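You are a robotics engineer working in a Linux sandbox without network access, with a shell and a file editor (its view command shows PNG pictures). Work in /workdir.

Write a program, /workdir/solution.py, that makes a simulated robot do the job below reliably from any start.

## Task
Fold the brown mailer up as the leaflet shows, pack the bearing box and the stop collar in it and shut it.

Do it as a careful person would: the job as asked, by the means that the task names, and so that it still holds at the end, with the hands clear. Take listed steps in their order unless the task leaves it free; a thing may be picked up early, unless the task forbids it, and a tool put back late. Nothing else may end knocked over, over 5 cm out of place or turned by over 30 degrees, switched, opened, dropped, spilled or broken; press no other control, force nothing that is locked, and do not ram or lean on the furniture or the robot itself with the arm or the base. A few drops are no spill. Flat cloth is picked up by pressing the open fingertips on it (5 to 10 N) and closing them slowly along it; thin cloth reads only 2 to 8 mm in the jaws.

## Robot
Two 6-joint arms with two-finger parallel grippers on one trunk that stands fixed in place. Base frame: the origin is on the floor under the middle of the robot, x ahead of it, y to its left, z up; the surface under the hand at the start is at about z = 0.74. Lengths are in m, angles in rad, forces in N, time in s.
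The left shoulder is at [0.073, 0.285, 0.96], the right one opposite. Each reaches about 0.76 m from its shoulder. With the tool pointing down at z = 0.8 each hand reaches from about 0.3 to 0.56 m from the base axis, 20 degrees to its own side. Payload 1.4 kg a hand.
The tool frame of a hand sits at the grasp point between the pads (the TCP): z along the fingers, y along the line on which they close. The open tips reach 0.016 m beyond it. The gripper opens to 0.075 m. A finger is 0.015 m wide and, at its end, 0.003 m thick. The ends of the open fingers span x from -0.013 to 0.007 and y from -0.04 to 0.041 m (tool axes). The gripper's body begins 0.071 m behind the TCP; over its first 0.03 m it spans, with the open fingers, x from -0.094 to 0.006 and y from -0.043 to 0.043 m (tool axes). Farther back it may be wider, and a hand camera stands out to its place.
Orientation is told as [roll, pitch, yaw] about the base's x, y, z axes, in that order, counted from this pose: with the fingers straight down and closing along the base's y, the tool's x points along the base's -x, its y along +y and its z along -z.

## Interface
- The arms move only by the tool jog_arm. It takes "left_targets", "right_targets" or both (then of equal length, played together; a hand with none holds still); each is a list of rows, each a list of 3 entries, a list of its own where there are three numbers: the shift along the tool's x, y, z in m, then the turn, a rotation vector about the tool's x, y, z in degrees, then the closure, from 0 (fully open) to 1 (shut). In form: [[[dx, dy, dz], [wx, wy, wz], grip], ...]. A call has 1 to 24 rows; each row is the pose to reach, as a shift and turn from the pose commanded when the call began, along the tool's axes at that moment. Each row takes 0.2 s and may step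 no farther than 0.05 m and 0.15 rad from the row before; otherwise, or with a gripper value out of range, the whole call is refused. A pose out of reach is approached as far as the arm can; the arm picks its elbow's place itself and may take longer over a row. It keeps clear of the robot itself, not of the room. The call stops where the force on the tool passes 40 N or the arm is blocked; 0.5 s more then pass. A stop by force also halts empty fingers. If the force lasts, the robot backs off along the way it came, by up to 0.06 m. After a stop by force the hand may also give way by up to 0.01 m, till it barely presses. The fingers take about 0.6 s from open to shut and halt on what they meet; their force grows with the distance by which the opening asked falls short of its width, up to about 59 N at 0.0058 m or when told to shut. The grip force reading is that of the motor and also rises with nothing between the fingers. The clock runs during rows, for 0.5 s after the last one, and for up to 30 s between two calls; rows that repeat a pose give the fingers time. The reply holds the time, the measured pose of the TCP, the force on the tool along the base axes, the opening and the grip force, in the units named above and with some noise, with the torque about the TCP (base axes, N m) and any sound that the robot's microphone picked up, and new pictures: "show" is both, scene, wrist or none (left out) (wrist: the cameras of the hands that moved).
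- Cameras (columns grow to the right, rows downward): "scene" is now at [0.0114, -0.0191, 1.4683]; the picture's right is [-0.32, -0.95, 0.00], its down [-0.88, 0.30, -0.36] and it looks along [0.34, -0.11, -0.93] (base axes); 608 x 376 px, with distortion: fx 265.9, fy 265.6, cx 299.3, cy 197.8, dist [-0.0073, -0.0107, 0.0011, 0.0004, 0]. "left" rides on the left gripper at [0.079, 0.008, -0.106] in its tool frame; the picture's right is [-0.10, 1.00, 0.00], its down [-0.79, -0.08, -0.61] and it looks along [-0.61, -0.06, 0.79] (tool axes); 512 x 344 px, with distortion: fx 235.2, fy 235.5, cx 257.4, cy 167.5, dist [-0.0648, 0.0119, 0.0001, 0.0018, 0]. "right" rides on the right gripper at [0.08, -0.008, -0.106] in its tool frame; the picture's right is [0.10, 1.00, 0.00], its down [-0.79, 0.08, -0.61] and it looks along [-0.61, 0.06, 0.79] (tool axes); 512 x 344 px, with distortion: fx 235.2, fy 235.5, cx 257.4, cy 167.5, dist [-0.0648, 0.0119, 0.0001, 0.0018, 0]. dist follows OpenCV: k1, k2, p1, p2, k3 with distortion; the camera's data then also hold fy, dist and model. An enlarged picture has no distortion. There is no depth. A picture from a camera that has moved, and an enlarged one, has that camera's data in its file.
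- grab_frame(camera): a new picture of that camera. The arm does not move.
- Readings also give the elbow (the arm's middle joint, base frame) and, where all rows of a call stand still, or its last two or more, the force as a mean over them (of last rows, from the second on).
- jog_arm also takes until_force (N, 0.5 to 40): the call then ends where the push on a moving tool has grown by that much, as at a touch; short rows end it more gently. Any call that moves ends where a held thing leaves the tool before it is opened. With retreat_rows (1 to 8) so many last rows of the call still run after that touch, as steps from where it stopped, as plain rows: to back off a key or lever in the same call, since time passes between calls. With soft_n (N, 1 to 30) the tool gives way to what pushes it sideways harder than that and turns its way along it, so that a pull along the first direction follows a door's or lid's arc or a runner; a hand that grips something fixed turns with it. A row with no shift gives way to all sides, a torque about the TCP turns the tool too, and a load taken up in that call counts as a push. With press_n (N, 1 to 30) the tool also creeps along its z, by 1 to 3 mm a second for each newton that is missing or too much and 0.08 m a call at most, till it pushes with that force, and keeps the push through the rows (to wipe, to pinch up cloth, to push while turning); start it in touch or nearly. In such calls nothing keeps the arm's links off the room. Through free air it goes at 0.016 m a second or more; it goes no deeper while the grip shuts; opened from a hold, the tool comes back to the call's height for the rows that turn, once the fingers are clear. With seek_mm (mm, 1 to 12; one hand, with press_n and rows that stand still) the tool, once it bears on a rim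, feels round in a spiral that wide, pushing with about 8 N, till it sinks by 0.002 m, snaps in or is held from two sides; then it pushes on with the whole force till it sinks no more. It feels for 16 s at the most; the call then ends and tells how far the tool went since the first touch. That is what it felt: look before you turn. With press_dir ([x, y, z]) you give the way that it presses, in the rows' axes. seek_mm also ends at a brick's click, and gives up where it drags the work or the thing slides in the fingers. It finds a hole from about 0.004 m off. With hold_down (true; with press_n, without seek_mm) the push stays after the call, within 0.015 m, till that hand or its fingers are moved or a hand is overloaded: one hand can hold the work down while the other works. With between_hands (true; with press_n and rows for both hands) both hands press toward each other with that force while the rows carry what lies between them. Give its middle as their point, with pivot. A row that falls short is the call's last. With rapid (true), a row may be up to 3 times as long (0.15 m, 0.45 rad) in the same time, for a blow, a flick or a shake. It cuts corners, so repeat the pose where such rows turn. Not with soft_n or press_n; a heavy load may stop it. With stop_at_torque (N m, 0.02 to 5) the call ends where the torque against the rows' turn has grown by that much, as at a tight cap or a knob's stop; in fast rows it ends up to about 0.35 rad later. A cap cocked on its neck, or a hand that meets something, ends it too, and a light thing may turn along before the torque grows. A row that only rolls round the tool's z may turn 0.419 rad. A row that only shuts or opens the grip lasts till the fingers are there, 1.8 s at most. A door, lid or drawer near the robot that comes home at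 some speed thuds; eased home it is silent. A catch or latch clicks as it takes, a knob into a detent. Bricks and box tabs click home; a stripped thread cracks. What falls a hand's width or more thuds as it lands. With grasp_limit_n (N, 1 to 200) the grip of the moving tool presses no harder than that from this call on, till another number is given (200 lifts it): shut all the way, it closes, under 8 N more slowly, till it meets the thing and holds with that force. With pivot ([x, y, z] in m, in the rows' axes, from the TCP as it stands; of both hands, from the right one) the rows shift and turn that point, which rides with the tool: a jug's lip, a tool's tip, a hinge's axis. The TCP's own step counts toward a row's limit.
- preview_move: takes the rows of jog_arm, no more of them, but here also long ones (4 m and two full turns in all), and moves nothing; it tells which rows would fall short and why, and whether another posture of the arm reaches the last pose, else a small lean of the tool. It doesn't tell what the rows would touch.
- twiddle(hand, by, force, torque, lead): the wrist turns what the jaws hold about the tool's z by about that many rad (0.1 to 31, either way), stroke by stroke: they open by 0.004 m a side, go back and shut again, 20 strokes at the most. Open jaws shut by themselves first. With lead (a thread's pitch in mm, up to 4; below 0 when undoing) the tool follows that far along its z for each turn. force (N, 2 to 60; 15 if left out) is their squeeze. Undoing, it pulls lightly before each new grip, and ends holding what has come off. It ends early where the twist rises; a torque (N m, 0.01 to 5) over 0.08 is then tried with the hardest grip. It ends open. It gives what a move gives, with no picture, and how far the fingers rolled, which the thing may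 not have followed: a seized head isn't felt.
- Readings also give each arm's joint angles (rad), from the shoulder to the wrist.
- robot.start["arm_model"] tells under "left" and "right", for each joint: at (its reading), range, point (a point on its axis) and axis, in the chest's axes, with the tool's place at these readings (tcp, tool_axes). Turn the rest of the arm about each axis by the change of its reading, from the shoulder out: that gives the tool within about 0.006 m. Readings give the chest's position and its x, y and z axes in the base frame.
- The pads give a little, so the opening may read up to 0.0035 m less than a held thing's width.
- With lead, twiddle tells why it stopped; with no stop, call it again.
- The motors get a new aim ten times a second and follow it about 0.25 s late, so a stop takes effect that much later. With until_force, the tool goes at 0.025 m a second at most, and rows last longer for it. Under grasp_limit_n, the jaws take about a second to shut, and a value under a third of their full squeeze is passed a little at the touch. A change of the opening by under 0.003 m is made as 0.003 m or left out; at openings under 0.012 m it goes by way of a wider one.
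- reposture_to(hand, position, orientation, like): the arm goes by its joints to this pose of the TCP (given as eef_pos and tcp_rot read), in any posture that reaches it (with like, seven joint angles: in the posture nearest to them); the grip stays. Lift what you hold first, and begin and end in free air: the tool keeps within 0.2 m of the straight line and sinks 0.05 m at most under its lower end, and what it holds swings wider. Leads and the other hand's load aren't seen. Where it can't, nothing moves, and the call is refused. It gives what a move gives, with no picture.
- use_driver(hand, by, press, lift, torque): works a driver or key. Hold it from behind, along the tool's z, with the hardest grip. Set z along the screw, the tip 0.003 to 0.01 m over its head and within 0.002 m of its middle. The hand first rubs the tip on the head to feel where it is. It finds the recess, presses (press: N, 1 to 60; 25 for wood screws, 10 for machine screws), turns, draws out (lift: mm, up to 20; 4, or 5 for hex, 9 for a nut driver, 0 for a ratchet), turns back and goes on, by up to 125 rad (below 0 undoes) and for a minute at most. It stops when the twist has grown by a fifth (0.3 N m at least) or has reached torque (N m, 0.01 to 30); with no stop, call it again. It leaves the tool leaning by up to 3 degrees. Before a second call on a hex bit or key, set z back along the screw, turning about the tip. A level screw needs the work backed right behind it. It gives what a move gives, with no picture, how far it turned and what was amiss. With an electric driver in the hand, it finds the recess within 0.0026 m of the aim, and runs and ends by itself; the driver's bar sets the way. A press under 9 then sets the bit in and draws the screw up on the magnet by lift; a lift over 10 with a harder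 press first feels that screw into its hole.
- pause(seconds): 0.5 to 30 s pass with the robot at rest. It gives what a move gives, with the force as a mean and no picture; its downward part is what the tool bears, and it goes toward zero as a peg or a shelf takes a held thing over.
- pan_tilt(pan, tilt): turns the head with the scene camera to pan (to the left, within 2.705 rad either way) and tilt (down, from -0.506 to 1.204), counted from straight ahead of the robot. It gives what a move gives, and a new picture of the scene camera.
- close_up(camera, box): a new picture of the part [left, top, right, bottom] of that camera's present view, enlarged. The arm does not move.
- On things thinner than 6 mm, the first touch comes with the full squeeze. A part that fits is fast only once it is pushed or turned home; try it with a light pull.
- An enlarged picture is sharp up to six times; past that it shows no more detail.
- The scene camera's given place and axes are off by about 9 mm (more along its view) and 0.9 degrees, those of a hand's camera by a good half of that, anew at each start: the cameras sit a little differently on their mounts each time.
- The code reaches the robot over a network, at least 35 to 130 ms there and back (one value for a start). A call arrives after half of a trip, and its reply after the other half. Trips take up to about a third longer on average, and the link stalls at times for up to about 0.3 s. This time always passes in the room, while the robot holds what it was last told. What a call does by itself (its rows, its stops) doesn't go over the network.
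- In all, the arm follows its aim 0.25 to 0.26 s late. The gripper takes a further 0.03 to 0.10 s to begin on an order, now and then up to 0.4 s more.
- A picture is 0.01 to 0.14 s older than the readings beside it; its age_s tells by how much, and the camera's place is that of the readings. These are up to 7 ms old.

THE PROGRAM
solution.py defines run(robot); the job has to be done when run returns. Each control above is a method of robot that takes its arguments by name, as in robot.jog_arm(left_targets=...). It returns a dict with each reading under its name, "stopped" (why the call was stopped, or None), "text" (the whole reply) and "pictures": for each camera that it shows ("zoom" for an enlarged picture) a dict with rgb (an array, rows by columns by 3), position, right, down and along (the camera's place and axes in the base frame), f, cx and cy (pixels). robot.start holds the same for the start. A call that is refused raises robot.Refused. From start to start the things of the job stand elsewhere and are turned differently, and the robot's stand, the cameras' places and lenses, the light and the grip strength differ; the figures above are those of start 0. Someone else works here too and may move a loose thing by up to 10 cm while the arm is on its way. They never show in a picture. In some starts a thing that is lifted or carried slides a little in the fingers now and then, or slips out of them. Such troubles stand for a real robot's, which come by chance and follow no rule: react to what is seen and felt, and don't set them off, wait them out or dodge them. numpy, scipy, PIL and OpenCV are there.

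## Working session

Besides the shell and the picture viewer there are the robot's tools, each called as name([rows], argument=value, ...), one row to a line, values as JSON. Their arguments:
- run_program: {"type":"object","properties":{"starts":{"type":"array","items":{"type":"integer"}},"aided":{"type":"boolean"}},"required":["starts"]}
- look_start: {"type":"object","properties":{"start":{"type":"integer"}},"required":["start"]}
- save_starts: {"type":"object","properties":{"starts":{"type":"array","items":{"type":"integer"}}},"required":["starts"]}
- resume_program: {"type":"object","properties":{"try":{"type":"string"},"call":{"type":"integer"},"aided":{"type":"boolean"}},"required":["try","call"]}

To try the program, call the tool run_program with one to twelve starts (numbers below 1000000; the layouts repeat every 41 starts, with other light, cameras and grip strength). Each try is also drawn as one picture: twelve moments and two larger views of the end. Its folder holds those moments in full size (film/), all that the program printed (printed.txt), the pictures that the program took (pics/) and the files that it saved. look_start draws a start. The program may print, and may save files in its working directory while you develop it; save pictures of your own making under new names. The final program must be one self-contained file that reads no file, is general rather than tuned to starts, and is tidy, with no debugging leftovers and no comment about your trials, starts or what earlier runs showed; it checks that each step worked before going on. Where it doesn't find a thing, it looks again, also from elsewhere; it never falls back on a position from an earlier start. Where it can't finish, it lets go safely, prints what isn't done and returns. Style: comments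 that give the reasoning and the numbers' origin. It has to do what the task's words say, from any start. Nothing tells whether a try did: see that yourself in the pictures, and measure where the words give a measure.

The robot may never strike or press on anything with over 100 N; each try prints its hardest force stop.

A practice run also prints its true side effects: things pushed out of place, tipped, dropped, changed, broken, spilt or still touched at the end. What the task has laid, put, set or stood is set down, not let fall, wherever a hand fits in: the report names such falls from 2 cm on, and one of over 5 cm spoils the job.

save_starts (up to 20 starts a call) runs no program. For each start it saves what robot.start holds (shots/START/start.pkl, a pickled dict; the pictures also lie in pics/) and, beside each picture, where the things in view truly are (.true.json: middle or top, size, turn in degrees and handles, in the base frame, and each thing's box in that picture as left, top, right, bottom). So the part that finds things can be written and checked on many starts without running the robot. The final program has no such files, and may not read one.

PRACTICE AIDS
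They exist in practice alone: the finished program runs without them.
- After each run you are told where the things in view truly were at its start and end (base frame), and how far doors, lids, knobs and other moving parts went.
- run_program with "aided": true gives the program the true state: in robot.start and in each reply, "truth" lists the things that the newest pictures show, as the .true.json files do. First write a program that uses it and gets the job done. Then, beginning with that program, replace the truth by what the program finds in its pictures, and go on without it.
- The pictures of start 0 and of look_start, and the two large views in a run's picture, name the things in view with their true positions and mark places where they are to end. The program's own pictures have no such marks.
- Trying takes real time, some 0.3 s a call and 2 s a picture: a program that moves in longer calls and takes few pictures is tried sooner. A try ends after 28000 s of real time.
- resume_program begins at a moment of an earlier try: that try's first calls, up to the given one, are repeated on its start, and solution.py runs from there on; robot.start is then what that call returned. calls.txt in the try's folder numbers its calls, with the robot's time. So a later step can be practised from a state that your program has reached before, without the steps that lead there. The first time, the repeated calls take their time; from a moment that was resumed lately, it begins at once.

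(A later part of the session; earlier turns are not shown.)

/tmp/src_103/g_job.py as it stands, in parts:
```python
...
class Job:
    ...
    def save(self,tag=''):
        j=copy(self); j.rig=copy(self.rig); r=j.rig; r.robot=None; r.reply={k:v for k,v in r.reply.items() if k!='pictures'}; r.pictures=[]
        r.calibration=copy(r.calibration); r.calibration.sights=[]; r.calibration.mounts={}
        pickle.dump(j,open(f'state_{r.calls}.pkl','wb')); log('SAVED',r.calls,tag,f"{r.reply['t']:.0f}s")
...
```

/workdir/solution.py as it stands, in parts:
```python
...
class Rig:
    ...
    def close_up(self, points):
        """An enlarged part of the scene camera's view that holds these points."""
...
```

```bash
cd /workdir; sed -n 1,60p src/g_job.py; sed -n 150,240p src/g_job.py; cat src/f_rig.py
```

```text
from f_rig import *  #DEV


# ---------------------------------------------------------------- finding things

# Lean, roll and height of the hand for the calibration views: between them they move every joint.
SIGHTS = (((10, -10, 0), 110), ((35, 0, 20), 75), ((15, -20, 85), 100), ((20, -15, -40), 90))
# The farthest that a fold stands by itself. Seen edge-on, or sunk into the tray, it may be fitted beyond that.
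FARTHEST = {'front': 94, 'back': 96, 'lid': 90, 'left outer': 90, 'right outer': 90}


class Job:
    """What is known of the mailer and the goods, and the looks and touches that all steps share."""

    def __init__(self, robot):
        self.rig = Rig(robot)
        self.place, self.angles = vec(400, 0, AHEAD), {}      # mid-bench, until the blank is found
        self.tries = 0      # how often the present step has failed
        self.items = goods()

    def resting(self, hand):
        """Up and to the side, out of the scene camera's view of the mailer."""
        return Way.at((0, np.clip(self.place[1], -110, 110), AHEAD), (-300 * SIDE[hand], 340, 210), (0, 0, 0), OPENING)

    def rest(self, *hands):
        """Takes the hands, or both, to their resting places."""
        hands = hands or tuple(SIDE)
        self.rig.go({hand: self.resting(hand) for hand in hands})
        for hand in sorted(self.rig.unsure & set(hands)):
            self.rig.confirm(hand)
        self.rig.resting |= set(hands)

    def retreat(self):
        """Opens the jaws a little and draws each hand back along its fingers, then rests."""
        rig = self.rig
        rig.gripping.clear()
        for hand in sorted(set(SIDE) - rig.resting, key=lambda hand: -rig.point(hand)[2]):
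            here = Way.of(rig.tool(hand), min(rig.width(hand) + 16 * (rig.width(hand) > 1), OPENING))
            back = here.but(here.point - 70 * here.pose[:3, 2])
            with suppress(Missed):
                rig.go({hand: [here] * 3 + [back, back.raised(max(TABLE + 130 - back.point[2], 0))]}, step=25, grasp_limit_n=200)
        for hand in 2 * tuple(SIDE):
            if hand not in rig.resting:
                with suppress(Missed):
                    self.rest(hand)

    def attempt(self, action, *arguments):
        """Does something; if a move is stopped, gets clear so that the state can be looked at."""
        try:
            action(*arguments)
            self.rest()
            return True
        except Missed as trouble:
            log('MISSED', action.__name__, trouble)
            print(f'{action.__name__} was broken off: {trouble}')
            self.retreat()
            return False

    def stand_aside(self):
        """Takes both hands out of the view of the whole bench, and gives a picture of it."""
            doubtful.remove(k)
        self.picture = picture  #DEV
        angles = {name: min(fold, FARTHEST.get(name, 110)) for name, fold in zip(names, fit.x[3:])}
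        return fit.x[:3], angles, overlap(fit.x) + fit.share() / 3

    def locate(self, *names):
        """Measures the mailer's place and the named folds in an enlarged scene picture."""
        rig = self.rig
        for _ in range(3):
            corners = np.vstack(footprint(self.place, self.angles))
            picture = rig.close_up(np.vstack([corners + shift for shift in block((-15, 15), (-15, 15), (0,))]))
            place, angles, quality = self.explain(picture, names)
            if quality > 0.93:      # a right fit has 1 to 1.3, a wrong one under 0.9
                self.place = place
                self.angles.update(angles)
                return
            # It has been shoved or moved, so it is sought in the whole view, up to 140 mm away.
            yaws = self.place[2] + np.arange(-44, 45, 4)
            self.place = match_mailer(rig.scene_picture(), self.angles, self.place[:2], 140, yaws)[0]
            log('searched', self.place)
        raise Failed('the mailer does not look as it should')

    def measure(self, hand, *names):
        """Measures the named folds with a hand's camera. It sees brown things in the room too, which are left out."""
        picture = self.rig.hand_picture(hand)
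        picture.hidden |= 1 - picture.region(apply(on_table(self.place), block((-105, 105), (-80, 70), (0, 170))))
        _, angles, quality = self.explain(picture, names)
        if quality < 0.75:
            raise Missed('the hand camera does not show the mailer where it should be')
        self.angles.update(angles)

    def see(self, item, picture, around=None, floor=0):
        """Looks for the item in a picture and notes its place; tells whether it was found."""
        spot = item.spot(picture, self.rig.bench, around)
        if spot is None:
            return False
        if picture is self.rig.overview:
            picture = self.rig.close_up(block((-65, 65), (-65, 65), (0,)) + (*spot, TABLE))
        ends = np.array([picture.pose[:3, 3], (*spot, TABLE + 10)])
        frames = {name: on_table(self.place) @ T for name, T in panel_poses(self.angles).items()}
        screens = [apply(T, RINGS[name]) for name, T in frames.items() if apply(inverse(T), ends)[:, 2].prod() < 0]
        picture.hide(screens, max(5, int(picture.focal[0] / 130)))
        place = item.fit(picture, spot, floor)
        if place is not None:
            item.place = place
        return place is not None

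    def find(self, item):
        """Looks for the item over the whole bench, then with the hand cameras where the robot hides it."""
        rig = self.rig
        if self.see(item, self.stand_aside()):
            return
        for out, roll in ((470, 70), (180, -60), (330, 0), (150, 75)):
            for hand, s in SIDE.items():
                rig.go({hand: Way.at((0, 0, AHEAD), (-out * s, 330, 200), (0, 0, -roll * s), OPENING)}, settle=1)
                found = self.see(item, rig.hand_picture(hand))
                self.rest(hand)
                if found:
                    return
        raise Failed(f'the {item.name} cannot be found')

    def way(self, hand, point, lean, width=0, finger=0, force=(0, 0, 0)):
        """A waypoint in the mailer frame, written for the right hand and mirrored for the left."""
        s = -SIDE[hand]
        flip = vec(s, 1, 1)
        return Way.at(self.place, flip * point, vec(s, 1, s) * lean, width, s * finger, flip * force)

    def tip(self, hand):
        """Where the hand's point is, in the coordinates of way()."""
        return apply(inverse(on_table(self.place)), self.rig.point(hand)) * (-SIDE[hand], 1, 1)

    def touch(self, hand, way, height=70):
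        """Comes down on a waypoint. Joint friction keeps the hand up to 5 mm above its aim."""
        self.rig.go({hand: [way.raised(height), way.raised(12)]})
        self.rig.go({hand: way.raised(-7)}, step=7, settle=1)

    def hold(self, hand, spot, lean=(25, 0, 90), width=OPENING, force=20, height=70):
        """Presses the blank onto the bench at spot. The push runs partly along the fingers, where the arm is stiff."""
        way = self.way(hand, (*spot, CARD), lean, width)
        self.touch(hand, way, height)
        self.rig.go({hand: self.rig.here(hand, force * unit(0.6 * way.pose[:3, 2] - UP))}, step=14, settle=1)
        self.st('hold', hand)

    def let_go(self, hand, shift=(0, 0, 60)):
        """Takes the force off first, since the soft arm would spring on, and then moves away by shift."""
        here = self.rig.here(hand)
        shift = turn(2, self.place[2]) @ (vec(-SIDE[hand], 1, 1) * shift)
        self.rig.go({hand: [here, here.but(here.point + shift)]}, step=25)

    def peel(self, hand, edge, heading, to, lean=0, opening=OPENING):
        """Lifts a flap that lies flat on the bench; heading points out over its edge.
from e_bench import *  #DEV
import pickle  #DEV


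# ---------------------------------------------------------------- moving and looking

# Moves are written in a frame that lies on the bench, mostly the mailer's. AHEAD is the
# frame of a mailer that squarely faces the robot: x to the robot's right, y away from it.
AHEAD = -90.0
UPRIGHT = turn(2, -AHEAD) @ TOOL_DOWN      # fingers down, closing along x, camera toward -y


def attitude(lean_x, lean_y, roll):
    """An upright hand, rolled about the vertical and then leant over toward +x and +y."""
    return rot((-lean_y, lean_x, 0)) @ turn(2, roll) @ UPRIGHT


def attitude_of(R):
    """The inverse of attitude()."""
    back = -R[:, 2]
    lean = back[:2] * np.degrees(np.arccos(np.clip(back[2], -1, 1))) / (np.linalg.norm(back[:2]) + 1e-9)
    camera = rot((-lean[1], lean[0], 0)).T @ R[:, 0]
    return vec(*lean, np.degrees(np.arctan2(camera[0], -camera[1])))


class Way:
    """A waypoint in the base frame, kept as numbers that may be interpolated.

    point is where the tip of one finger's pad (finger = 1 or -1, along the tool's y) or the
    middle between both tips (0) is to be, and force is what it is to exert there."""

    def __init__(self, numbers):
        self.numbers = numbers
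        self.point, self.force = numbers[0:3], numbers[3:6]
        self.width, self.offset = numbers[9], vec(0, numbers[10], TIP)
        R = turn(2, AHEAD) @ attitude(*numbers[6:9])
        self.pose = pose(R, self.point - R @ self.offset)

    @staticmethod
    def at(place, point, lean, width=0, finger=0, force=(0, 0, 0)):
        """From a point, lean (x, y, roll) and force given in the frame at place."""
        frame, extra = on_table(place), wrap(place[2] - AHEAD)
        lean = turn(2, extra) @ vec(*lean) + extra * UP
        return Way(np.r_[apply(frame, point), frame[:3, :3] @ force, lean, width, finger * width / 2])

    @staticmethod
    def of(T, width, side=0, force=(0, 0, 0)):
        """From a pose of the tool in the base frame, with the point side mm along the tool's y."""
        return Way(np.r_[apply(T, (0, side, TIP)), force, attitude_of(turn(2, -AHEAD) @ T[:3, :3]), width, side])

    def turned(self, by):
        """Turned about its point by a rotation vector in the base frame."""
        numbers = self.numbers.copy()
        numbers[6:9] = attitude_of(turn(2, -AHEAD) @ rot(by) @ self.pose[:3, :3])
        return Way(numbers)

    def raised(self, height):
        return self.but(self.point + height * UP)

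    def toward(self, other, share):
        return Way(self.numbers + share * (other.numbers - self.numbers))

    def but(self, point=None, force=None, width=None):
        numbers = self.numbers.copy()
        for part, value in ((slice(0, 3), point), (slice(3, 6), force)):
            if value is not None:
                numbers[part] = value
        if width is not None:
            numbers[9:] = width, numbers[10] * width / max(self.width, 1e-6)
        return Way(numbers)


class Rig:
    """The robot, with moves through true waypoints and pictures with true poses."""

    def __init__(self, robot):
        self.robot, self.reply = robot, robot.start
        self.arms = {hand: Arm(hand) for hand in SIDE}
        self.calibration = Calibration(self.arms)
        self.commanded, self.way = {}, {}
        self.gripping, self.unsure, self.resting = set(), set(), set()
        self.overview = self.bench = None
        self.clicks, self.gains, self.pan = 0, {}, 0.0
        self.calls, self.truth = 0, {}  #DEV
        for hand in SIDE:
            self.take_pose(hand)

    def call(self, name, **arguments):
        """Uses one of the robot's controls, keeps its readings and counts the clicks that were heard."""
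        self.calls += 1  #DEV
        try:
            reply = getattr(self.robot, name)(**arguments)
        except self.robot.Refused as refusal:
            for hand in SIDE:
                self.take_pose(hand)
                self.unsure.add(hand)
            raise Missed(f'{name} was refused: {refusal}') from refusal
        if 'left_joint angles' in reply:
            self.reply = reply
        self.clicks += sum(line.count('click') for line in reply['text'].splitlines() if line.startswith('heard'))
        self.note(name, reply)  #DEV
        return reply

    def joints(self, hand):
        return self.arms[hand].joints(self.reply)

    def width(self, hand):
        return 1000 * self.reply[hand + '_grip_width']

    def load(self, hand):
        """Force on the tool along the base axes."""
        return np.array(self.reply.get(hand + '_mean force', self.reply[hand + '_contact_force']), float)

    def tool(self, hand):
        """Where the tool truly is, with the gears' give under its present load."""
        return self.arms[hand].true_pose(self.joints(hand), load=self.load(hand), at=self.way[hand].offset)

    def here(self, hand, force=(0, 0, 0), side=None):
        """A waypoint where the hand has truly come to rest: its force is then the only one."""
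        way = self.way[hand]
        return Way.of(self.tool(hand), way.width, way.offset[1] if side is None else side, force)

    def point(self, hand):
        """Where the point of the present waypoint has truly got to."""
        return apply(self.tool(hand), self.way[hand].offset)

    def take_pose(self, hand):
        """Goes on from where the arm stands, as the robot does after a stop."""
        T, old = self.arms[hand].true_pose(self.joints(hand)), self.way.get(hand)
        self.commanded[hand] = self.arms[hand].chain(self.joints(hand))[0]
        self.way[hand] = Way.of(T, old.width, old.offset[1]) if old else Way.of(T, self.width(hand))

    def aim(self, hand, way):
        return self.arms[hand].aim(way.pose, way.point, way.force)

    def go(self, paths, step=45, settle=0, **options):
        """Plays {hand: waypoints} together, step mm in each row of 0.2 s."""
        paths = {hand: path if isinstance(path, list) else [path] for hand, path in paths.items()}
        rows, now = [], {hand: self.way[hand] for hand in paths}
        for i in range(max(map(len, paths.values()))):
            goal = {hand: path[min(i, len(path) - 1)] for hand, path in paths.items()}
            count = 1
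            for hand in paths:
                before = self.aim(hand, now[hand]) if rows else self.commanded[hand]
                change = as_nudge(inverse(before) @ self.aim(hand, goal[hand]))
                # 8 degrees keep a row within the 0.15 rad that it may turn
                count = max(count, np.linalg.norm(change[:3]) / step, np.linalg.norm(change[3:]) / 8)
                if goal[hand].force.any():      # the jaws act sooner than the arm, so in touch they go slowly
                    count = max(count, abs(goal[hand].width - now[hand].width) / 4)
            count = int(np.ceil(count - 0.01))
            rows += [{hand: now[hand].toward(goal[hand], (k + 1) / count) for hand in paths} for k in range(count)]
            now = goal
        self.play(rows + rows[-1:] * settle, **options)

    def play(self, rows, **options):
        """Sends rows of waypoints, split where one would step too far, 24 to a call."""
        hands, steps = list(rows[0]), []
        self.resting -= set(hands)
        before = {hand: self.commanded[hand] for hand in hands}
        for row in rows:
            change = {hand: as_nudge(inverse(before[hand]) @ self.aim(hand, row[hand])) for hand in hands}
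            count = int(max(max(np.linalg.norm(c[:3]) / 49, np.linalg.norm(c[3:]) / 8.5) for c in change.values())) + 1
            steps += [(row, {hand: before[hand] @ nudge(change[hand] * (k + 1) / count) for hand in hands})
                      for k in range(count)]
            before = steps[-1][1]
        self.check(rows)  #DEV
        for first in range(0, len(steps), 24):
            chunk, targets = steps[first:first + 24], {}
            for hand in hands:
                shifts = [as_nudge(inverse(self.commanded[hand]) @ poses[hand]) for _, poses in chunk]
                targets[hand + '_targets'] = [
                    [(shift[:3] / 1000).tolist(), shift[3:].tolist(),
                     1.0 if hand in self.gripping else float(np.clip(1 - row[hand].width / OPENING, 0, 1))]
                    for shift, (row, _) in zip(shifts, chunk)]
                self.way[hand], self.commanded[hand] = chunk[-1][0][hand], chunk[-1][1][hand]
            reply = self.call('jog_arm', **targets, **options)
            short = [hand for hand in hands if f'{hand} hand out of reach' in reply['text']]
            if reply['stopped'] or short:
                for hand in SIDE if reply['stopped'] else short:
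                    self.take_pose(hand)
                    self.unsure.add(hand)
                trouble = reply['stopped'] or 'a pose was out of reach'
                raise (Slipped if 'left the tool' in trouble else Missed)(trouble)

    def confirm(self, hand):
        """An arm settles for a moment after a stop, so its aim is known anew only by an absolute move."""
        T = self.commanded[hand]
        try:
            self.call('reposture_to', hand=hand, position=(T[:3, 3] / 1000).tolist(),
                      orientation=Rotation.from_matrix(T[:3, :3] @ TOOL_DOWN).as_euler('xyz').tolist(),
                      like=list(self.reply[hand + '_joint angles']))
            self.unsure.discard(hand)
        except Missed:
            pass

    def gap(self, points):
        """How far points stay from the robot's body and from the leaflet."""
        return np.minimum(box_gap(points, BODY), self.bench.leaflet_gap(points))

    def room(self, hand, poses, width=OPENING):
        """Clearance of the hand in each pose from shelf, leaflet and joint limits (3 mm to the degree)."""
        arm = self.arms[hand]
        points = np.concatenate([apply(poses, hand_points(width)), arm.wrist_motor(poses)], -2)
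        return np.minimum(self.gap(points).min(-1), 3 * arm.margin(poses))

    def room_along(self, hand, ways):
        return self.room(hand, np.array([way.pose for way in ways])).min()

    def picture(self, data, hand=None):
        """A picture with its true pose and the robot's own parts marked."""
        camera = hand or 'scene'
        if camera not in self.gains:    # taken from its first view, which is a whole one
            self.gains[camera] = white_balance(data['rgb'])
        picture = Picture(data, self.gains[camera])
        picture.arm = self.arms.get(hand)
        if hand:
            picture.joints = self.joints(hand)
            picture.mount = inverse(picture.arm.chain(picture.joints)[0]) @ picture.told
        picture.pose = self.calibration.camera(picture)
        solids = [SHELF]
        for name, arm in self.arms.items():
            solids += arm.solids(self.joints(name), self.width(name))
        picture.hide(solids, 6 if hand else int(picture.focal[0] / 130))
        self.pictures = getattr(self, 'pictures', [])[-3:] + [picture]  #DEV
        return picture

    def hand_picture(self, hand):
        return self.picture(self.call('grab_frame', camera=hand)['pictures'][hand], hand)

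    def scene_picture(self):
        """The head looks as far down as it can. Once the blank is found it stays put, and so stays calibrated."""
        self.overview = self.picture(self.call('pan_tilt', pan=self.pan, tilt=1.2)['pictures']['scene'])
        return self.overview

    def close_up(self, points):
        """An enlarged part of the scene camera's view that holds these points."""
        pixels = self.overview.project(points)
        middle, half = (pixels.max(0) + pixels.min(0)) / 2, (pixels.max(0) - pixels.min(0)) / 2 + 6
        size = vec(*self.overview.size[::-1]) - 1
        half = np.minimum(max(half / size) * size, size / 2)
        middle = np.clip(middle, half, size - half)
        box = [int(round(v)) for v in (*(middle - half), *(middle + half))]
        return self.picture(self.call('close_up', camera='scene', box=box)['pictures']['zoom'])
    #DEV<
    pan=0.0
    def note(self, name, reply):
        for t in reply.get('truth') or []: self.truth[t['name'].replace('brown mailer ','')]=t
        self.fresh=[t['name'].replace('brown mailer ','') for t in reply.get('truth') or []]
        if reply.get('stopped'): log('STOP',self.calls,reply['stopped'])
        for line in reply['text'].splitlines():
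            if line and not line.startswith(('t:','left_','right_','chest','head','truth','{','[')) and not any(k in line for k in('stops so far','stopped in row','picture','joints allow','taken','cx and cy')) and len(line)<400: log('  >',self.calls,line)
    def check(self, rows):
        for hand in rows[0]:
            m=min(self.arms[hand].margin(r[hand].pose) for r in rows)
            if m<2: log('REACH',self.calls+1,hand,round(m,1),*[self.arms[hand].solve(r[hand].pose)[0].round() for r in rows if self.arms[hand].margin(r[hand].pose)==m][:1])
        for hand in rows[0]:
            if (k:=abs(self.arms[hand].asked/MOST_GIVE).max())>1: log('CAP',self.calls+1,hand,round(k,2),self.arms[hand].asked.round(1))
        import sys; sys.path.insert(0,'/workdir'); from plan import handpts,cKDTree
        worst={}
        for r in rows:
            W={**self.way,**r}; P={h:apply(W[h].pose,handpts(int(round(W[h].width/5)*5))) for h in SIDE}
            d={'hands':cKDTree(P['left'][::2]).query(P['right'][::2],distance_upper_bound=40)[0].min()-8}
            for h in r:
                far=np.linalg.norm(P[h]-apply(W[h].pose,TIP*UP),axis=1)>55
                d['table '+h]=P[h][far,2].min()-TABLE+5; d['body '+h]=box_gap(P[h],BODY).min()+8
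            for k,v in d.items(): worst[k]=min(worst.get(k,99),v)
        bad={k:round(v) for k,v in worst.items() if v<14}
        if bad: log('NEAR',self.calls+1,bad)
    #DEV>


class Rehearsal(Rig):
    """Stands in for the rig and only notes where a step would take the hands."""

    def __init__(self, rig):
        self.way, self.noted = dict(rig.way), {hand: [] for hand in SIDE}
        self.gripping, self.clicks = set(), 0

    def go(self, paths, **_):
        for hand, path in paths.items():
            self.noted[hand] += path if isinstance(path, list) else [path]
            self.way[hand] = self.noted[hand][-1]

    def play(self, rows, **_):
        for row in rows:
            self.go(row)

    def tool(self, hand):
        return self.way[hand].pose

    def width(self, hand):
        return self.way[hand].width

    def load(self, hand):
        return -self.way[hand].force
```

```bash
cd /workdir; python -c "
from PIL import Image
d='runs/103_start2068/'
ims=[Image.open(d+'pics/%s.png'%n).convert('RGB') for n in ('312_zoom','327_zoom','376_zoom','400_zoom')]+[Image.open(d+'film/09_624s.png').convert('RGB')]
print([i.size for i in ims])
W=640
ims=[i.resize((W,int(i.height*W/i.width))) for i in ims]
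H=max(i.height for i in ims)
o=Image.new('RGB',(W*3,H*2))
for k,i in enumerate(ims): o.paste(i,((k%3)*W,(k//3)*H))
o.save('/tmp/f2068.png')
"
```

```text
[(608, 378), (608, 378), (608, 378), (608, 378), (640, 400)]
```

View /tmp/f2068.png

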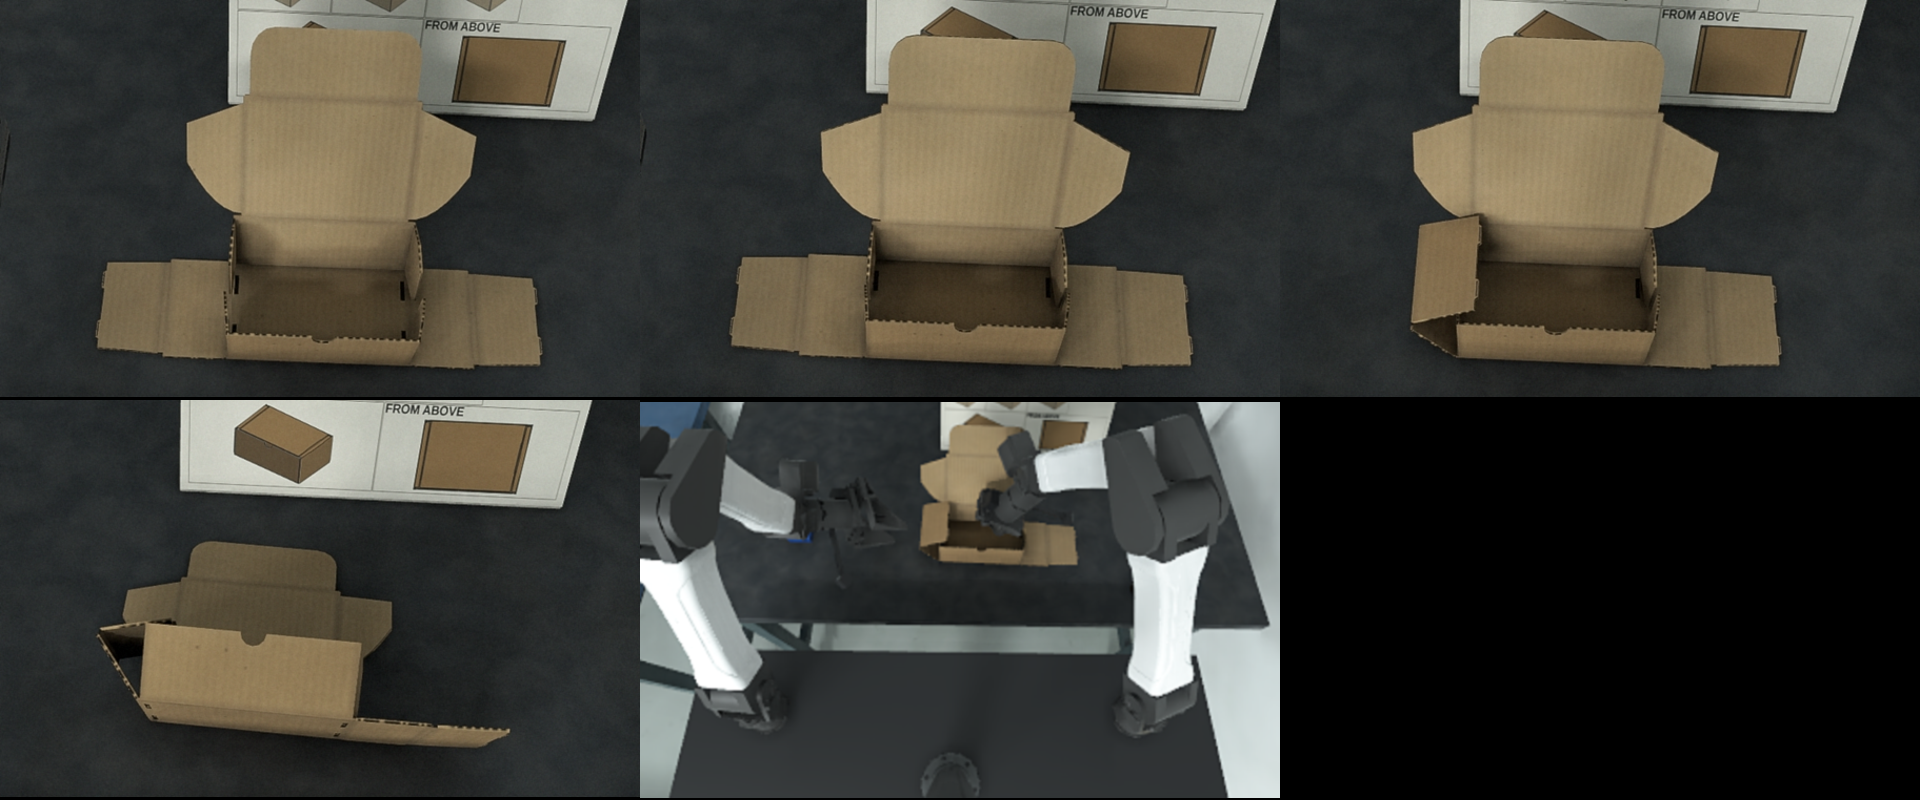

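```bash
cd /workdir; for f in runs/09[0-9]_*/printed.txt runs/10[0-9]_*/printed.txt runs/08[0-9]_*/printed.txt; do grep -H "side_wall\|press_home" $f | cut -c1-170; done | head -40; ls runs/*/printed.txt | grep -c "runs/\(08\|09\|10\)"; cat res; cat /tmp/sol_main.py
cat > /tmp/probe.py <<'E'
def run(robot):
    print(robot.start['text'][:1500])
    r = robot.close_up(camera='scene', box=[200, 40, 420, 176])
    robot.grab_frame(camera='left')
    robot.grab_frame(camera='right')
    r = robot.grab_frame(camera='scene')
    for t in r.get('truth') or []:
        print(t)
E
cp /tmp/probe.py solution.py
```

```text
runs/090_start45/printed.txt:side_wall was broken off: the finger did not catch the edge of the card
runs/090_start45/printed.txt:side_wall has not worked: left outer at 1 degrees, lid at -23 degrees
runs/091_start45/printed.txt:side_wall was broken off: the finger did not catch the edge of the card
runs/091_start45/printed.txt:side_wall has not worked: left outer at 1 degrees, lid at -23 degrees
runs/094_start27/printed.txt:side_wall has not worked: left outer at 52 degrees, lid at -19 degrees
runs/094_start27/printed.txt:side_wall has not worked: left outer at 52 degrees, lid at -20 degrees
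runs/094_start27/printed.txt:side_wall was broken off: stopped in row 3 (left hand): the held thing left the tool; the commanded pose is now the measured one
runs/094_start27/printed.txt:side_wall has not worked: left outer at 52 degrees, lid at -22 degrees
runs/094_start27/printed.txt:side_wall has not worked: left outer at 52 degrees, lid at -21 degrees
runs/094_start27/printed.txt:Gave up: the step side_wall did not succeed. Not done: side wall left, press home left, side wall right, press home right, packing, fold wing
runs/095_start27/printed.txt:side_wall has not worked: left outer at 53 degrees, lid at -20 degrees
runs/096_start48/printed.txt:side_wall was broken off: stopped in row 5 (left hand): the force on the tool passed its limit at 40 N (the readings are from after the stop)
runs/099_start1231/printed.txt:side_wall was broken off: stopped in row 2 (right hand): the held thing left the tool; the commanded pose is now the measured one
runs/099_start1231/printed.txt:press_home has not worked: right outer at 78 degrees
runs/099_start1231/printed.txt:press_home was broken off: stopped in row 4 (right hand): the held thing left the tool; the commanded pose is now the measured one
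runs/099_start1231/printed.txt:press_home has not worked: right outer at 33 degrees
runs/099_start1231/printed.txt:press_home was broken off: a pose was out of reach
runs/099_start1251/printed.txt:side_wall has not worked: left outer at 51 degrees, lid at -22 degrees
runs/099_start1251/printed.txt:press_home has not worked: left outer at 90 degrees
runs/100_start1235/printed.txt:side_wall was broken off: stopped in row 5 (right hand): the held thing left the tool; the commanded pose is now the measured one
runs/103_start2068/printed.txt:side_wall has not worked: left outer at 52 degrees, lid at -19 degrees
runs/103_start2068/printed.txt:side_wall was broken off: stopped in row 5 (left hand): the held thing left the tool; the commanded pose is now the measured one
140
#!/bin/bash
# res RUN_startK N [steps]: solution.py that goes on from a saved state
cat > /workdir/solution.py <<EOF
import sys; sys.path.insert(0,'/workdir/src')
from l_run import *
def run(robot):
    j=Foreman.restore(robot,'$1',$2)
    try:
        if ${3:-0}:
            for _ in range(${3:-0}): j.fold(j.scripts); j.scripts=j.scripts[1:]
        else: j.work()
        log('FINISHED')
    except Exception:
        import traceback; log(traceback.format_exc()[-700:])
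    robot.pan_tilt(pan=2.5,tilt=-0.5)
EOF
import sys; sys.path.insert(0,'/workdir/src')
import l_run
def run(robot):
    l_run.run(robot)
    robot.pan_tilt(pan=2.5,tilt=-0.5)
```

resume_program(try="103_start2068", call=347, aided=true)

```text
start 2068: the program ran to its end; ended at 653 s after 4 calls; force stops 0; side effects: spares mailer left side is still touched; spares mailer left inner is still touched; picture: runs/104_start2068/film.png
truly, at the start (base frame, m): brown mailer middle [0.4, -0.054, 0.741], turned -75.0 degrees; bearing box middle [0.478, 0.237, 0.749], turned 67.0 degrees; brown mailer inside top [0.404, -0.053, 0.743], turned -75.0 degrees; stop collar middle [0.357, -0.361, 0.748], turned 18.0 degrees; brown mailer right front ear middle [0.347, -0.188, 0.741], turned to -0.0 degrees (shut 90.0, open 0.0); brown mailer front wall middle [0.316, -0.077, 0.741], turned to 0.0 degrees (shut 90.0, open 0.0); brown mailer right outer wall middle [0.433, -0.175, 0.741], turned to -0.0 degrees (shut 90.0, open 0.0); brown mailer right wall top middle [0.442, -0.208, 0.741], turned to 0.0 degrees (shut 90.0, open 0.0); brown mailer right inner wall middle [0.451, -0.241, 0.741], turned to 0.0 degrees (shut 90.0, open 0.0); brown mailer left front ear middle [0.287, 0.034, 0.741], turned to -0.0 degrees (shut 90.0, open 0.0); brown mailer right back ear middle [0.514, -0.142, 0.741], turned to 0.0 degrees (shut 90.0, open 0.0); brown mailer back wall middle [0.485, -0.031, 0.741], turned to -0.0 degrees (shut 90.0, open 0.0); brown mailer left outer wall middle [0.368, 0.067, 0.741], turned to -0.0 degrees (shut 90.0, open 0.0); brown mailer left wall top middle [0.359, 0.1, 0.741], turned to 0.0 degrees (shut 90.0, open 0.0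); brown mailer left back ear middle [0.454, 0.08, 0.741], turned to 0.0 degrees (shut 90.0, open 0.0); brown mailer left inner wall middle [0.35, 0.133, 0.741], turned to 0.0 degrees (shut 90.0, open 0.0)
truly, at the end (base frame, m): brown mailer middle [0.461, -0.061, 0.742], turned -92.0 degrees; brown mailer inside top [0.465, -0.061, 0.743], turned -92.0 degrees; stop collar middle [0.341, -0.42, 0.748], turned 17.0 degrees; brown mailer left front ear middle [0.432, 0.03, 0.772], turned to 89.7 degrees (shut 90.0, open 0.0); brown mailer left outer wall middle [0.464, 0.032, 0.773], turned to 90.2 degrees (shut 90.0, open 0.0); brown mailer left inner wall middle [0.464, 0.026, 0.776], turned to 111.3 degrees (shut 90.0, open 0.0); brown mailer left wall top middle [0.464, 0.028, 0.806], turned to 68.8 degrees (shut 90.0, open 0.0); brown mailer left back ear middle [0.495, 0.028, 0.771], turned to 89.7 degrees (shut 90.0, open 0.0); brown mailer right lid wing middle [0.53, -0.168, 0.858], turned to 18.0 degrees (shut 90.0, open 0.0); brown mailer front wall middle [0.404, -0.059, 0.773], turned to 89.2 degrees (shut 90.0, open 0.0); brown mailer right front ear middle [0.426, -0.154, 0.772], turned to 80.5 degrees (shut 90.0, open 0.0); brown mailer lid middle [0.54, -0.064, 0.854], turned to -26.0 degrees (shut 90.0, open 0.0); brown mailer right back ear middle [0.489, -0.155, 0.771], turned to 83.6 degrees (shut 90.0, open 0.0); brown mailer back wall middle [0.517, -0.063, 0.773], turned to 91.1 degrees (shut 90.0, open 0.0); brown mailer left lid wing middle [0.543, 0.041, 0.855], turned to 0.0 degrees (shut 90.0, open 0.0); brown mailer right outer wall middle [0.457, -0.186, 0.742], turned to 0.0 degrees (shut 90.0, open 0.0)
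truly, parts that move: brown mailer right front ear turns from 90 (shut) to 0 (open) degrees: -0 at the start, -75.9 to 156 on the way, 80.5 at the end; brown mailer front wall turns from 90 (shut) to 0 (open) degrees: 0 at the start, 0 to 162.5 on the way, 89.2 at the end; brown mailer right outer wall turns from 90 (shut) to 0 (open) degrees: -0 at the start, -2 to 0.8 on the way, 0 at the end; brown mailer right wall top turns from 90 (shut) to 0 (open) degrees: 0 at the start, -0.3 to 0.5 on the way, -0.3 at the end; brown mailer right inner wall turns from 90 (shut) to 0 (open) degrees: 0 at the start, 0 to 0.3 on the way, 0.3 at the end; brown mailer left front ear turns from 90 (shut) to 0 (open) degrees: -0 at the start, -75.9 to 161.9 on the way, 89.7 at the end; brown mailer right back ear turns from 90 (shut) to 0 (open) degrees: 0 at the start, -78.5 to 163 on the way, 83.6 at the end; brown mailer back wall turns from 90 (shut) to 0 (open) degrees: -0 at the start, -0 to 162.4 on the way, 91.1 at the end
: [90.0, 0.0]}
{'name': 'brown mailer left outer wall', 'centre': [0.464, 0.032, 0.773], 'moves': 'turns', 'axis': [1.0, -0.03, 0.0], 'pivot': [0.464, 0.032, 0.742], 'now': 90.2, 'shut_open': [90.0, 0.0]}
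{'name': 'brown mailer left inner wall', 'centre': [0.464, 0.026, 0.776], 'handles': [[0.464, 0.026, 0.753]], 'moves': 'turns', 'axis': [1.0, -0.03, 0.0], 'pivot': [0.464, 0.025, 0.807], 'now': 111.3, 'shut_open': [90.0, 0.0]}
{'name': 'brown mailer left wall top', 'centre': [0.464, 0.028, 0.806], 'moves': 'turns', 'axis': [1.0, -0.03, 0.0], 'pivot': [0.464, 0.032, 0.805], 'now': 68.8, 'shut_open': [90.0, 0.0]}
{'name': 'brown mailer left back ear', 'centre': [0.495, 0.028, 0.771], 'handles': [[0.476, 0.028, 0.767]], 'moves': 'turns', 'axis': [-0.02, 0.0, 1.0], 'pivot': [0.52, 0.027, 0.774], 'now': 89.7, 'shut_open': [90.0, 0.0]}
{'name': 'brown mailer right lid wing', 'centre': [0.53, -0.168, 0.858], 'handles': [[0.527, -0.189, 0.871]], 'moves': 'turns', 'axis': [-0.42, 0.01, -0.91], 'pivot': [0.536, -0.146, 0.853], 'now': 18.0, 'shut_open': [90.0, 0.0]}
{'name': 'brown mailer front wall', 'centre': [0.404, -0.059, 0.773], 'moves': 'turns', 'axis': [0.03, 1.0, 0.0], 'pivot': [0.405, -0.059, 0.742], 'now': 89.2, 'shut_open': [90.0, 0.0]}
{'name': 'brown mailer right front ear', 'centre': [0.426, -0.154, 0.772], 'handles': [[0.445, -0.158, 0.768]], 'moves': 'turns', 'axis': [-0.01, 0.0, 1.0], 'pivot': [0.401, -0.149, 0.774], 'now': 80.5, 'shut_open': [90.0, 0.0]}
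{'name': 'brown mailer lid', 'centre': [0.54, -0.064, 0.854], 'moves': 'turns', 'axis': [-0.03, -1.0, 0.0], 'pivot': [0.516, -0.063, 0.805], 'now': -26.0, 'shut_open': [90.0, 0.0]}
{'name': 'brown mailer right back ear', 'centre': [0.489, -0.155, 0.771], 'handles': [[0.47, -0.156, 0.767]], 'moves': 'turns', 'axis': [0.02, 0.0, -1.0], 'pivot': [0.514, -0.153, 0.774], 'now': 83.6, 'shut_open': [90.0, 0.0]}
{'name': 'brown mailer back wall', 'centre': [0.517, -0.063, 0.773], 'moves': 'turns', 'axis': [-0.03, -1.0, 0.0], 'pivot': [0.518, -0.063, 0.742], 'now': 91.1, 'shut_open': [90.0, 0.0]}
{'name': 'brown mailer left lid wing', 'centre': [0.543, 0.041, 0.855], 'handles': [[0.549, 0.064, 0.865]], 'moves': 'turns', 'axis': [0.42, -0.01, 0.91], 'pivot': [0.542, 0.018, 0.853], 'now': 0.0, 'shut_open': [90.0, 0.0]}
{'name': 'brown mailer right outer wall', 'centre': [0.457, -0.186, 0.742], 'moves': 'turns', 'axis': [-1.0, 0.03, 0.0], 'pivot': [0.458, -0.154, 0.741], 'now': 0.0, 'shut_open': [90.0, 0.0]}
```

```bash
cd /workdir; ls runs | tail -2; cat runs/$(ls runs | tail -1)/printed.txt | cut -c1-250 | head -60; ls runs/$(ls runs | tail -1)/pics
```

```text
103_start2073
104_start2068
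t: 652.9
left_eef_pos: [0.4366, 0.0186, 0.7681]
left_tcp_rot: [-0.009, -0.412, -0.096]
left_contact_force: [0.0, 0.9, 1.0]
left_moment: [-0.05, -0.04, 0.0]
left_grip_width: 0.0086
left_gripper_force: 33.3
left_joint angles: [0.668, 0.799, 0.0, 1.581, 0.403, 1.782, 0.534]
left_elbow: [0.2241, 0.1699, 1.1441]
right_eef_pos: [0.4557, -0.133, 0.878]
right_tcp_rot: [-0.087, -0.447, 1.531]
right_contact_force: [-0.4, -0.4, -0.2]
right_moment: [0.02, -0.08, -0.04]
right_grip_width: 0.0
right_gripper_force: 41.1
right_joint angles: [0.342, 0.487, 0.0, 1.628, 0.763, 1.196, -1.117]
right_elbow: [0.195, -0.252, 1.193]
right joints allow a turn about the tool's z of: [3.316, -0.873]
chest position: [-0.0001, 0.0, 0.9598]
chest axes: [[1.0, 0.0, 0.0], [0.0, 1.0, 0.0], [0.0, 0.0, 1.0]]
head pan, tilt: [0.0, 1.201]
{'name': 'brown mailer', 'centre': [0.461, -0.061, 0.742], 'size': [0.186, 0.113, 0.003], 'yaw': -92.0, 'tilt': 0, 'foot_top_z': [0.74, 0.743]}
{'name': 'brown mailer inside', 'top': [0.465, -0.061, 0.743], 'size': [0.142, 0.086], 'yaw': -92.0}
{'name': 'stop collar', 'centre': [0.341, -0.42, 0.748], 'size': [0.044, 0.044, 0.017], 'yaw': 17.0, 'tilt': 0, 'foot_top_z': [0.74, 0.757]}
{'name': 'brown mailer left front ear', 'centre': [0.432, 0.03, 0.772], 'handles': [[0.452, 0.029, 0.768]], 'moves': 'turns', 'axis': [0.01, 0.0, -1.0], 'pivot': [0.407, 0.031, 0.774], 'now': 89.7, 'shut_open': [90.0, 0.0]}
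{'name': 'brown mailer left outer wall', 'centre': [0.464, 0.032, 0.773], 'moves': 'turns', 'axis': [1.0, -0.03, 0.0], 'pivot': [0.464, 0.032, 0.742], 'now': 90.2, 'shut_open': [90.0, 0.0]}
{'name': 'brown mailer left inner wall', 'centre': [0.464, 0.026, 0.776], 'handles': [[0.464, 0.026, 0.753]], 'moves': 'turns', 'axis': [1.0, -0.03, 0.0], 'pivot': [0.464, 0.025, 0.807], 'now': 111.3, 'shut_open': [90.0, 0.0]}
{'name': 'brown mailer left wall top', 'centre': [0.464, 0.028, 0.806], 'moves': 'turns', 'axis': [1.0, -0.03, 0.0], 'pivot': [0.464, 0.032, 0.805], 'now': 68.8, 'shut_open': [90.0, 0.0]}
{'name': 'brown mailer left back ear', 'centre': [0.495, 0.028, 0.771], 'handles': [[0.476, 0.028, 0.767]], 'moves': 'turns', 'axis': [-0.02, 0.0, 1.0], 'pivot': [0.52, 0.027, 0.774], 'now': 89.7, 'shut_open': [90.0, 0.0]}
{'name': 'brown mailer right lid wing', 'centre': [0.53, -0.168, 0.858], 'handles': [[0.527, -0.189, 0.871]], 'moves': 'turns', 'axis': [-0.42, 0.01, -0.91], 'pivot': [0.536, -0.146, 0.853], 'now': 18.0, 'shut_open': [90.0, 0.0]}
{'name': 'brown mailer front wall', 'centre': [0.404, -0.059, 0.773], 'moves': 'turns', 'axis': [0.03, 1.0, 0.0], 'pivot': [0.405, -0.059, 0.742], 'now': 89.2, 'shut_open': [90.0, 0.0]}
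{'name': 'brown mailer right front ear', 'centre': [0.426, -0.154, 0.772], 'handles': [[0.445, -0.158, 0.768]], 'moves': 'turns', 'axis': [-0.01, 0.0, 1.0], 'pivot': [0.401, -0.149, 0.774], 'now': 80.5, 'shut_open': [90.0, 0.0]}
{'name': 'brown mailer lid', 'centre': [0.54, -0.064, 0.854], 'moves': 'turns', 'axis': [-0.03, -1.0, 0.0], 'pivot': [0.516, -0.063, 0.805], 'now': -26.0, 'shut_open': [90.0, 0.0]}
{'name': 'brown mailer right back ear', 'centre': [0.489, -0.155, 0.771], 'handles': [[0.47, -0.156, 0.767]], 'moves': 'turns', 'axis': [0.02, 0.0, -1.0], 'pivot': [0.514, -0.153, 0.774], 'now': 83.6, 'shut_open': [90.0, 0.0]}
{'name': 'brown mailer back wall', 'centre': [0.517, -0.063, 0.773], 'moves': 'turns', 'axis': [-0.03, -1.0, 0.0], 'pivot': [0.518, -0.063, 0.742], 'now': 91.1, 'shut_open': [90.0, 0.0]}
{'name': 'brown mailer left lid wing', 'centre': [0.543, 0.041, 0.855], 'handles': [[0.549, 0.064, 0.865]], 'moves': 'turns', 'axis': [0.42, -0.01, 0.91], 'pivot': [0.542, 0.018, 0.853], 'now': 0.0, 'shut_open': [90.0, 0.0]}
{'name': 'brown mailer right outer wall', 'centre': [0.457, -0.186, 0.742], 'moves': 'turns', 'axis': [-1.0, 0.03, 0.0], 'pivot': [0.458, -0.154, 0.741], 'now': 0.0, 'shut_open': [90.0, 0.0]}
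395_zoom.json
395_zoom.png
396_left.json
396_left.png
397_right.json
397_right.png
398_scene.json
398_scene.png
```

```bash
cd /workdir; cp /tmp/solution_103.py solution.py; python -c "
from PIL import Image
d='runs/104_start2068/pics/'
ims=[Image.open(d+n).convert('RGB') for n in ('395_zoom.png','396_left.png','397_right.png')]
o=Image.new('RGB',(sum(i.width for i in ims),max(i.height for i in ims)));x=0
for i in ims: o.paste(i,(x,0)); x+=i.width
o.save('/tmp/p.png')"; grep -n "Slipped\|self.hold(\|suppress" src/*.py | cut -c1-190; sed -n '/^class Script/,/^class /p' src/j_move.py | head -60
```

```text
src/a_geom.py:2:from contextlib import suppress
src/a_geom.py:25:class Slipped(Missed):
src/dev.py:2:np.set_printoptions(precision=2,suppress=True,linewidth=200,legacy='1.25')
src/f_rig.py:183:                raise (Slipped if 'left the tool' in trouble else Missed)(trouble)
src/g_job.py:40:            with suppress(Missed):
src/g_job.py:44:                with suppress(Missed):
src/h_fold.py:87:        self.hold(other, (20, -14), (30, -16, 90), 0, 24)
src/h_fold.py:113:        self.hold(other, (55, -2), (28, 0, 90), 55, 28)
src/h_fold.py:127:        self.hold(other, (168, 0), (40, 0, 90), OPENING, 30)
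src/h_fold.py:147:        self.hold(other, (168, 0), (40, 0, 90), OPENING, 30, height=90)
src/h_fold.py:163:        self.hold(other, (168, 0), (40, 0, 90), OPENING, 30, height=90)
src/h_fold.py:267:        self.hold(OTHER[hand], (35, 6), (26, -6, 88), 0, 22, height=100)
src/h_fold.py:277:        self.hold(other, (35, 6), (26, -6, 88), 0, 22, height=100)
src/h_fold.py:318:            with suppress(Slipped):     # the jaws are still round the wall, and close on it again
src/h_fold.py:349:        self.hold(OTHER[hand], (176, -10), (36, 0, 90), 72, 31, height=60)
class Script:
    """What a step takes up round the mailer: hand poses, card, and spots that need bench under them."""

    def __init__(self, job, step, angles):
        double, frame = copy(job), inverse(on_table(job.place))
        double.rig, double.angles = Rehearsal(job.rig), dict(angles)
        double.rest = double.locate = double.measure = lambda *_: None
        getattr(double, step[0])(*step[1:])
        self.step, self.angles, self.poses, self.pushes = step, double.angles, {}, {}
        for hand, ways in double.rig.noted.items():
            if ways:
                # Each way as columns that a pose can carry: the tool's pose, then point and force.
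                table = frame @ np.array([np.column_stack([way.pose, (*way.point, 1), (*way.force, 0)]) for way in ways])
                keys = np.hstack([table[:, :3, 3] / 8, 12 * table[:, :3, 0], 12 * table[:, :3, 2], table[:, :3, 5] / 3])
                firm = np.linalg.norm(table[:, :3, 5], axis=1) > 15
                self.poses[hand] = thinned(table[..., :4], keys[:, :9])
                if firm.any():
                    self.pushes[hand] = thinned(table[firm], keys[firm] / 2)
        tips = apply(frame, [way.point for ways in double.rig.noted.values() for way in ways])
        self.feet = np.vstack([tips[tips[:, 2] < 8], RINGS['base']])
        self.card, self.before = apply(frame, np.vstack(footprint(job.place, angles))), angles
        hands = apply(np.vstack(list(self.poses.values())), hand_points(OPENING)).reshape(-1, 3)
        hands = hands[np.hypot(hands[:, 0] / 2, hands[:, 1]) > 90]      # the rest is far from shelf and leaflet
        self.hands = thinned(hands, hands / 14)

    def room(self, rig, places, floor=-25):
        """Least clearance in mm with the mailer at each place. Places below floor are spared further tests."""
        if len(places) > 1000:
            return np.concatenate([self.room(rig, part, floor) for part in np.array_split(places, len(places) // 500)])
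        tests = [lambda F, hand=hand: 3 * rig.arms[hand].margin(F[:, None] @ self.poses[hand]) for hand in self.poses]
        tests += [lambda F: rig.bench.margin(apply(F, self.feet)), lambda F: rig.bench.leaflet_gap(apply(F, self.card)),
                  lambda F: rig.gap(apply(F, self.hands))]
        tests += [lambda F, hand=hand: rig.gap(rig.arms[hand].wrist_motor(F[:, None] @ self.poses[hand])).min(-1)
                  for hand in self.poses]
        tests += [lambda F, hand=hand: push_room(rig.arms[hand], F[:, None] @ self.pushes[hand]) for hand in self.pushes]
        frames, room = on_table(places), np.full(len(places), np.inf)
        if self.step[0] == 'lift_front':    # the wrists lie side by side, and meet if the mailer is turned by 16 degrees
            room = 6 * (15 - abs(wrap(places[:, 2] - AHEAD)))
        for test in tests:
            left = room > floor
            if left.any():
                room[left] = np.minimum(room[left], test(frames[left]).min(-1))
        return room

    def low_parts(self, place):
        """Outlines of all that comes near enough to the bench to brush one of the goods."""
        outlines, hand = low_card(place, self.before), np.vstack([hand_points(OPENING), *hand_solids(OPENING)[:8]])
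        for points in apply(on_table(place) @ np.vstack(list(self.poses.values())), hand):
            low = points[points[:, 2] < TABLE + LOW, :2]
            if len(low):
                outlines.append(cv2.convexHull(low.astype(np.float32))[:, 0])
        return outlines


# Places worth trying. Near yaw -90 the steps that need both arms far out leave little leeway.
PLACES = block(range(290, 471, 10), range(-120, 121, 15), (-125, -115, -106, *range(-100, -79, 2), -74, -65, -55))
ROOMY = 22      # mm of clearance to plan with: slides end up to 5 mm off, and the mailer creeps


class Mover(Shutter):
```

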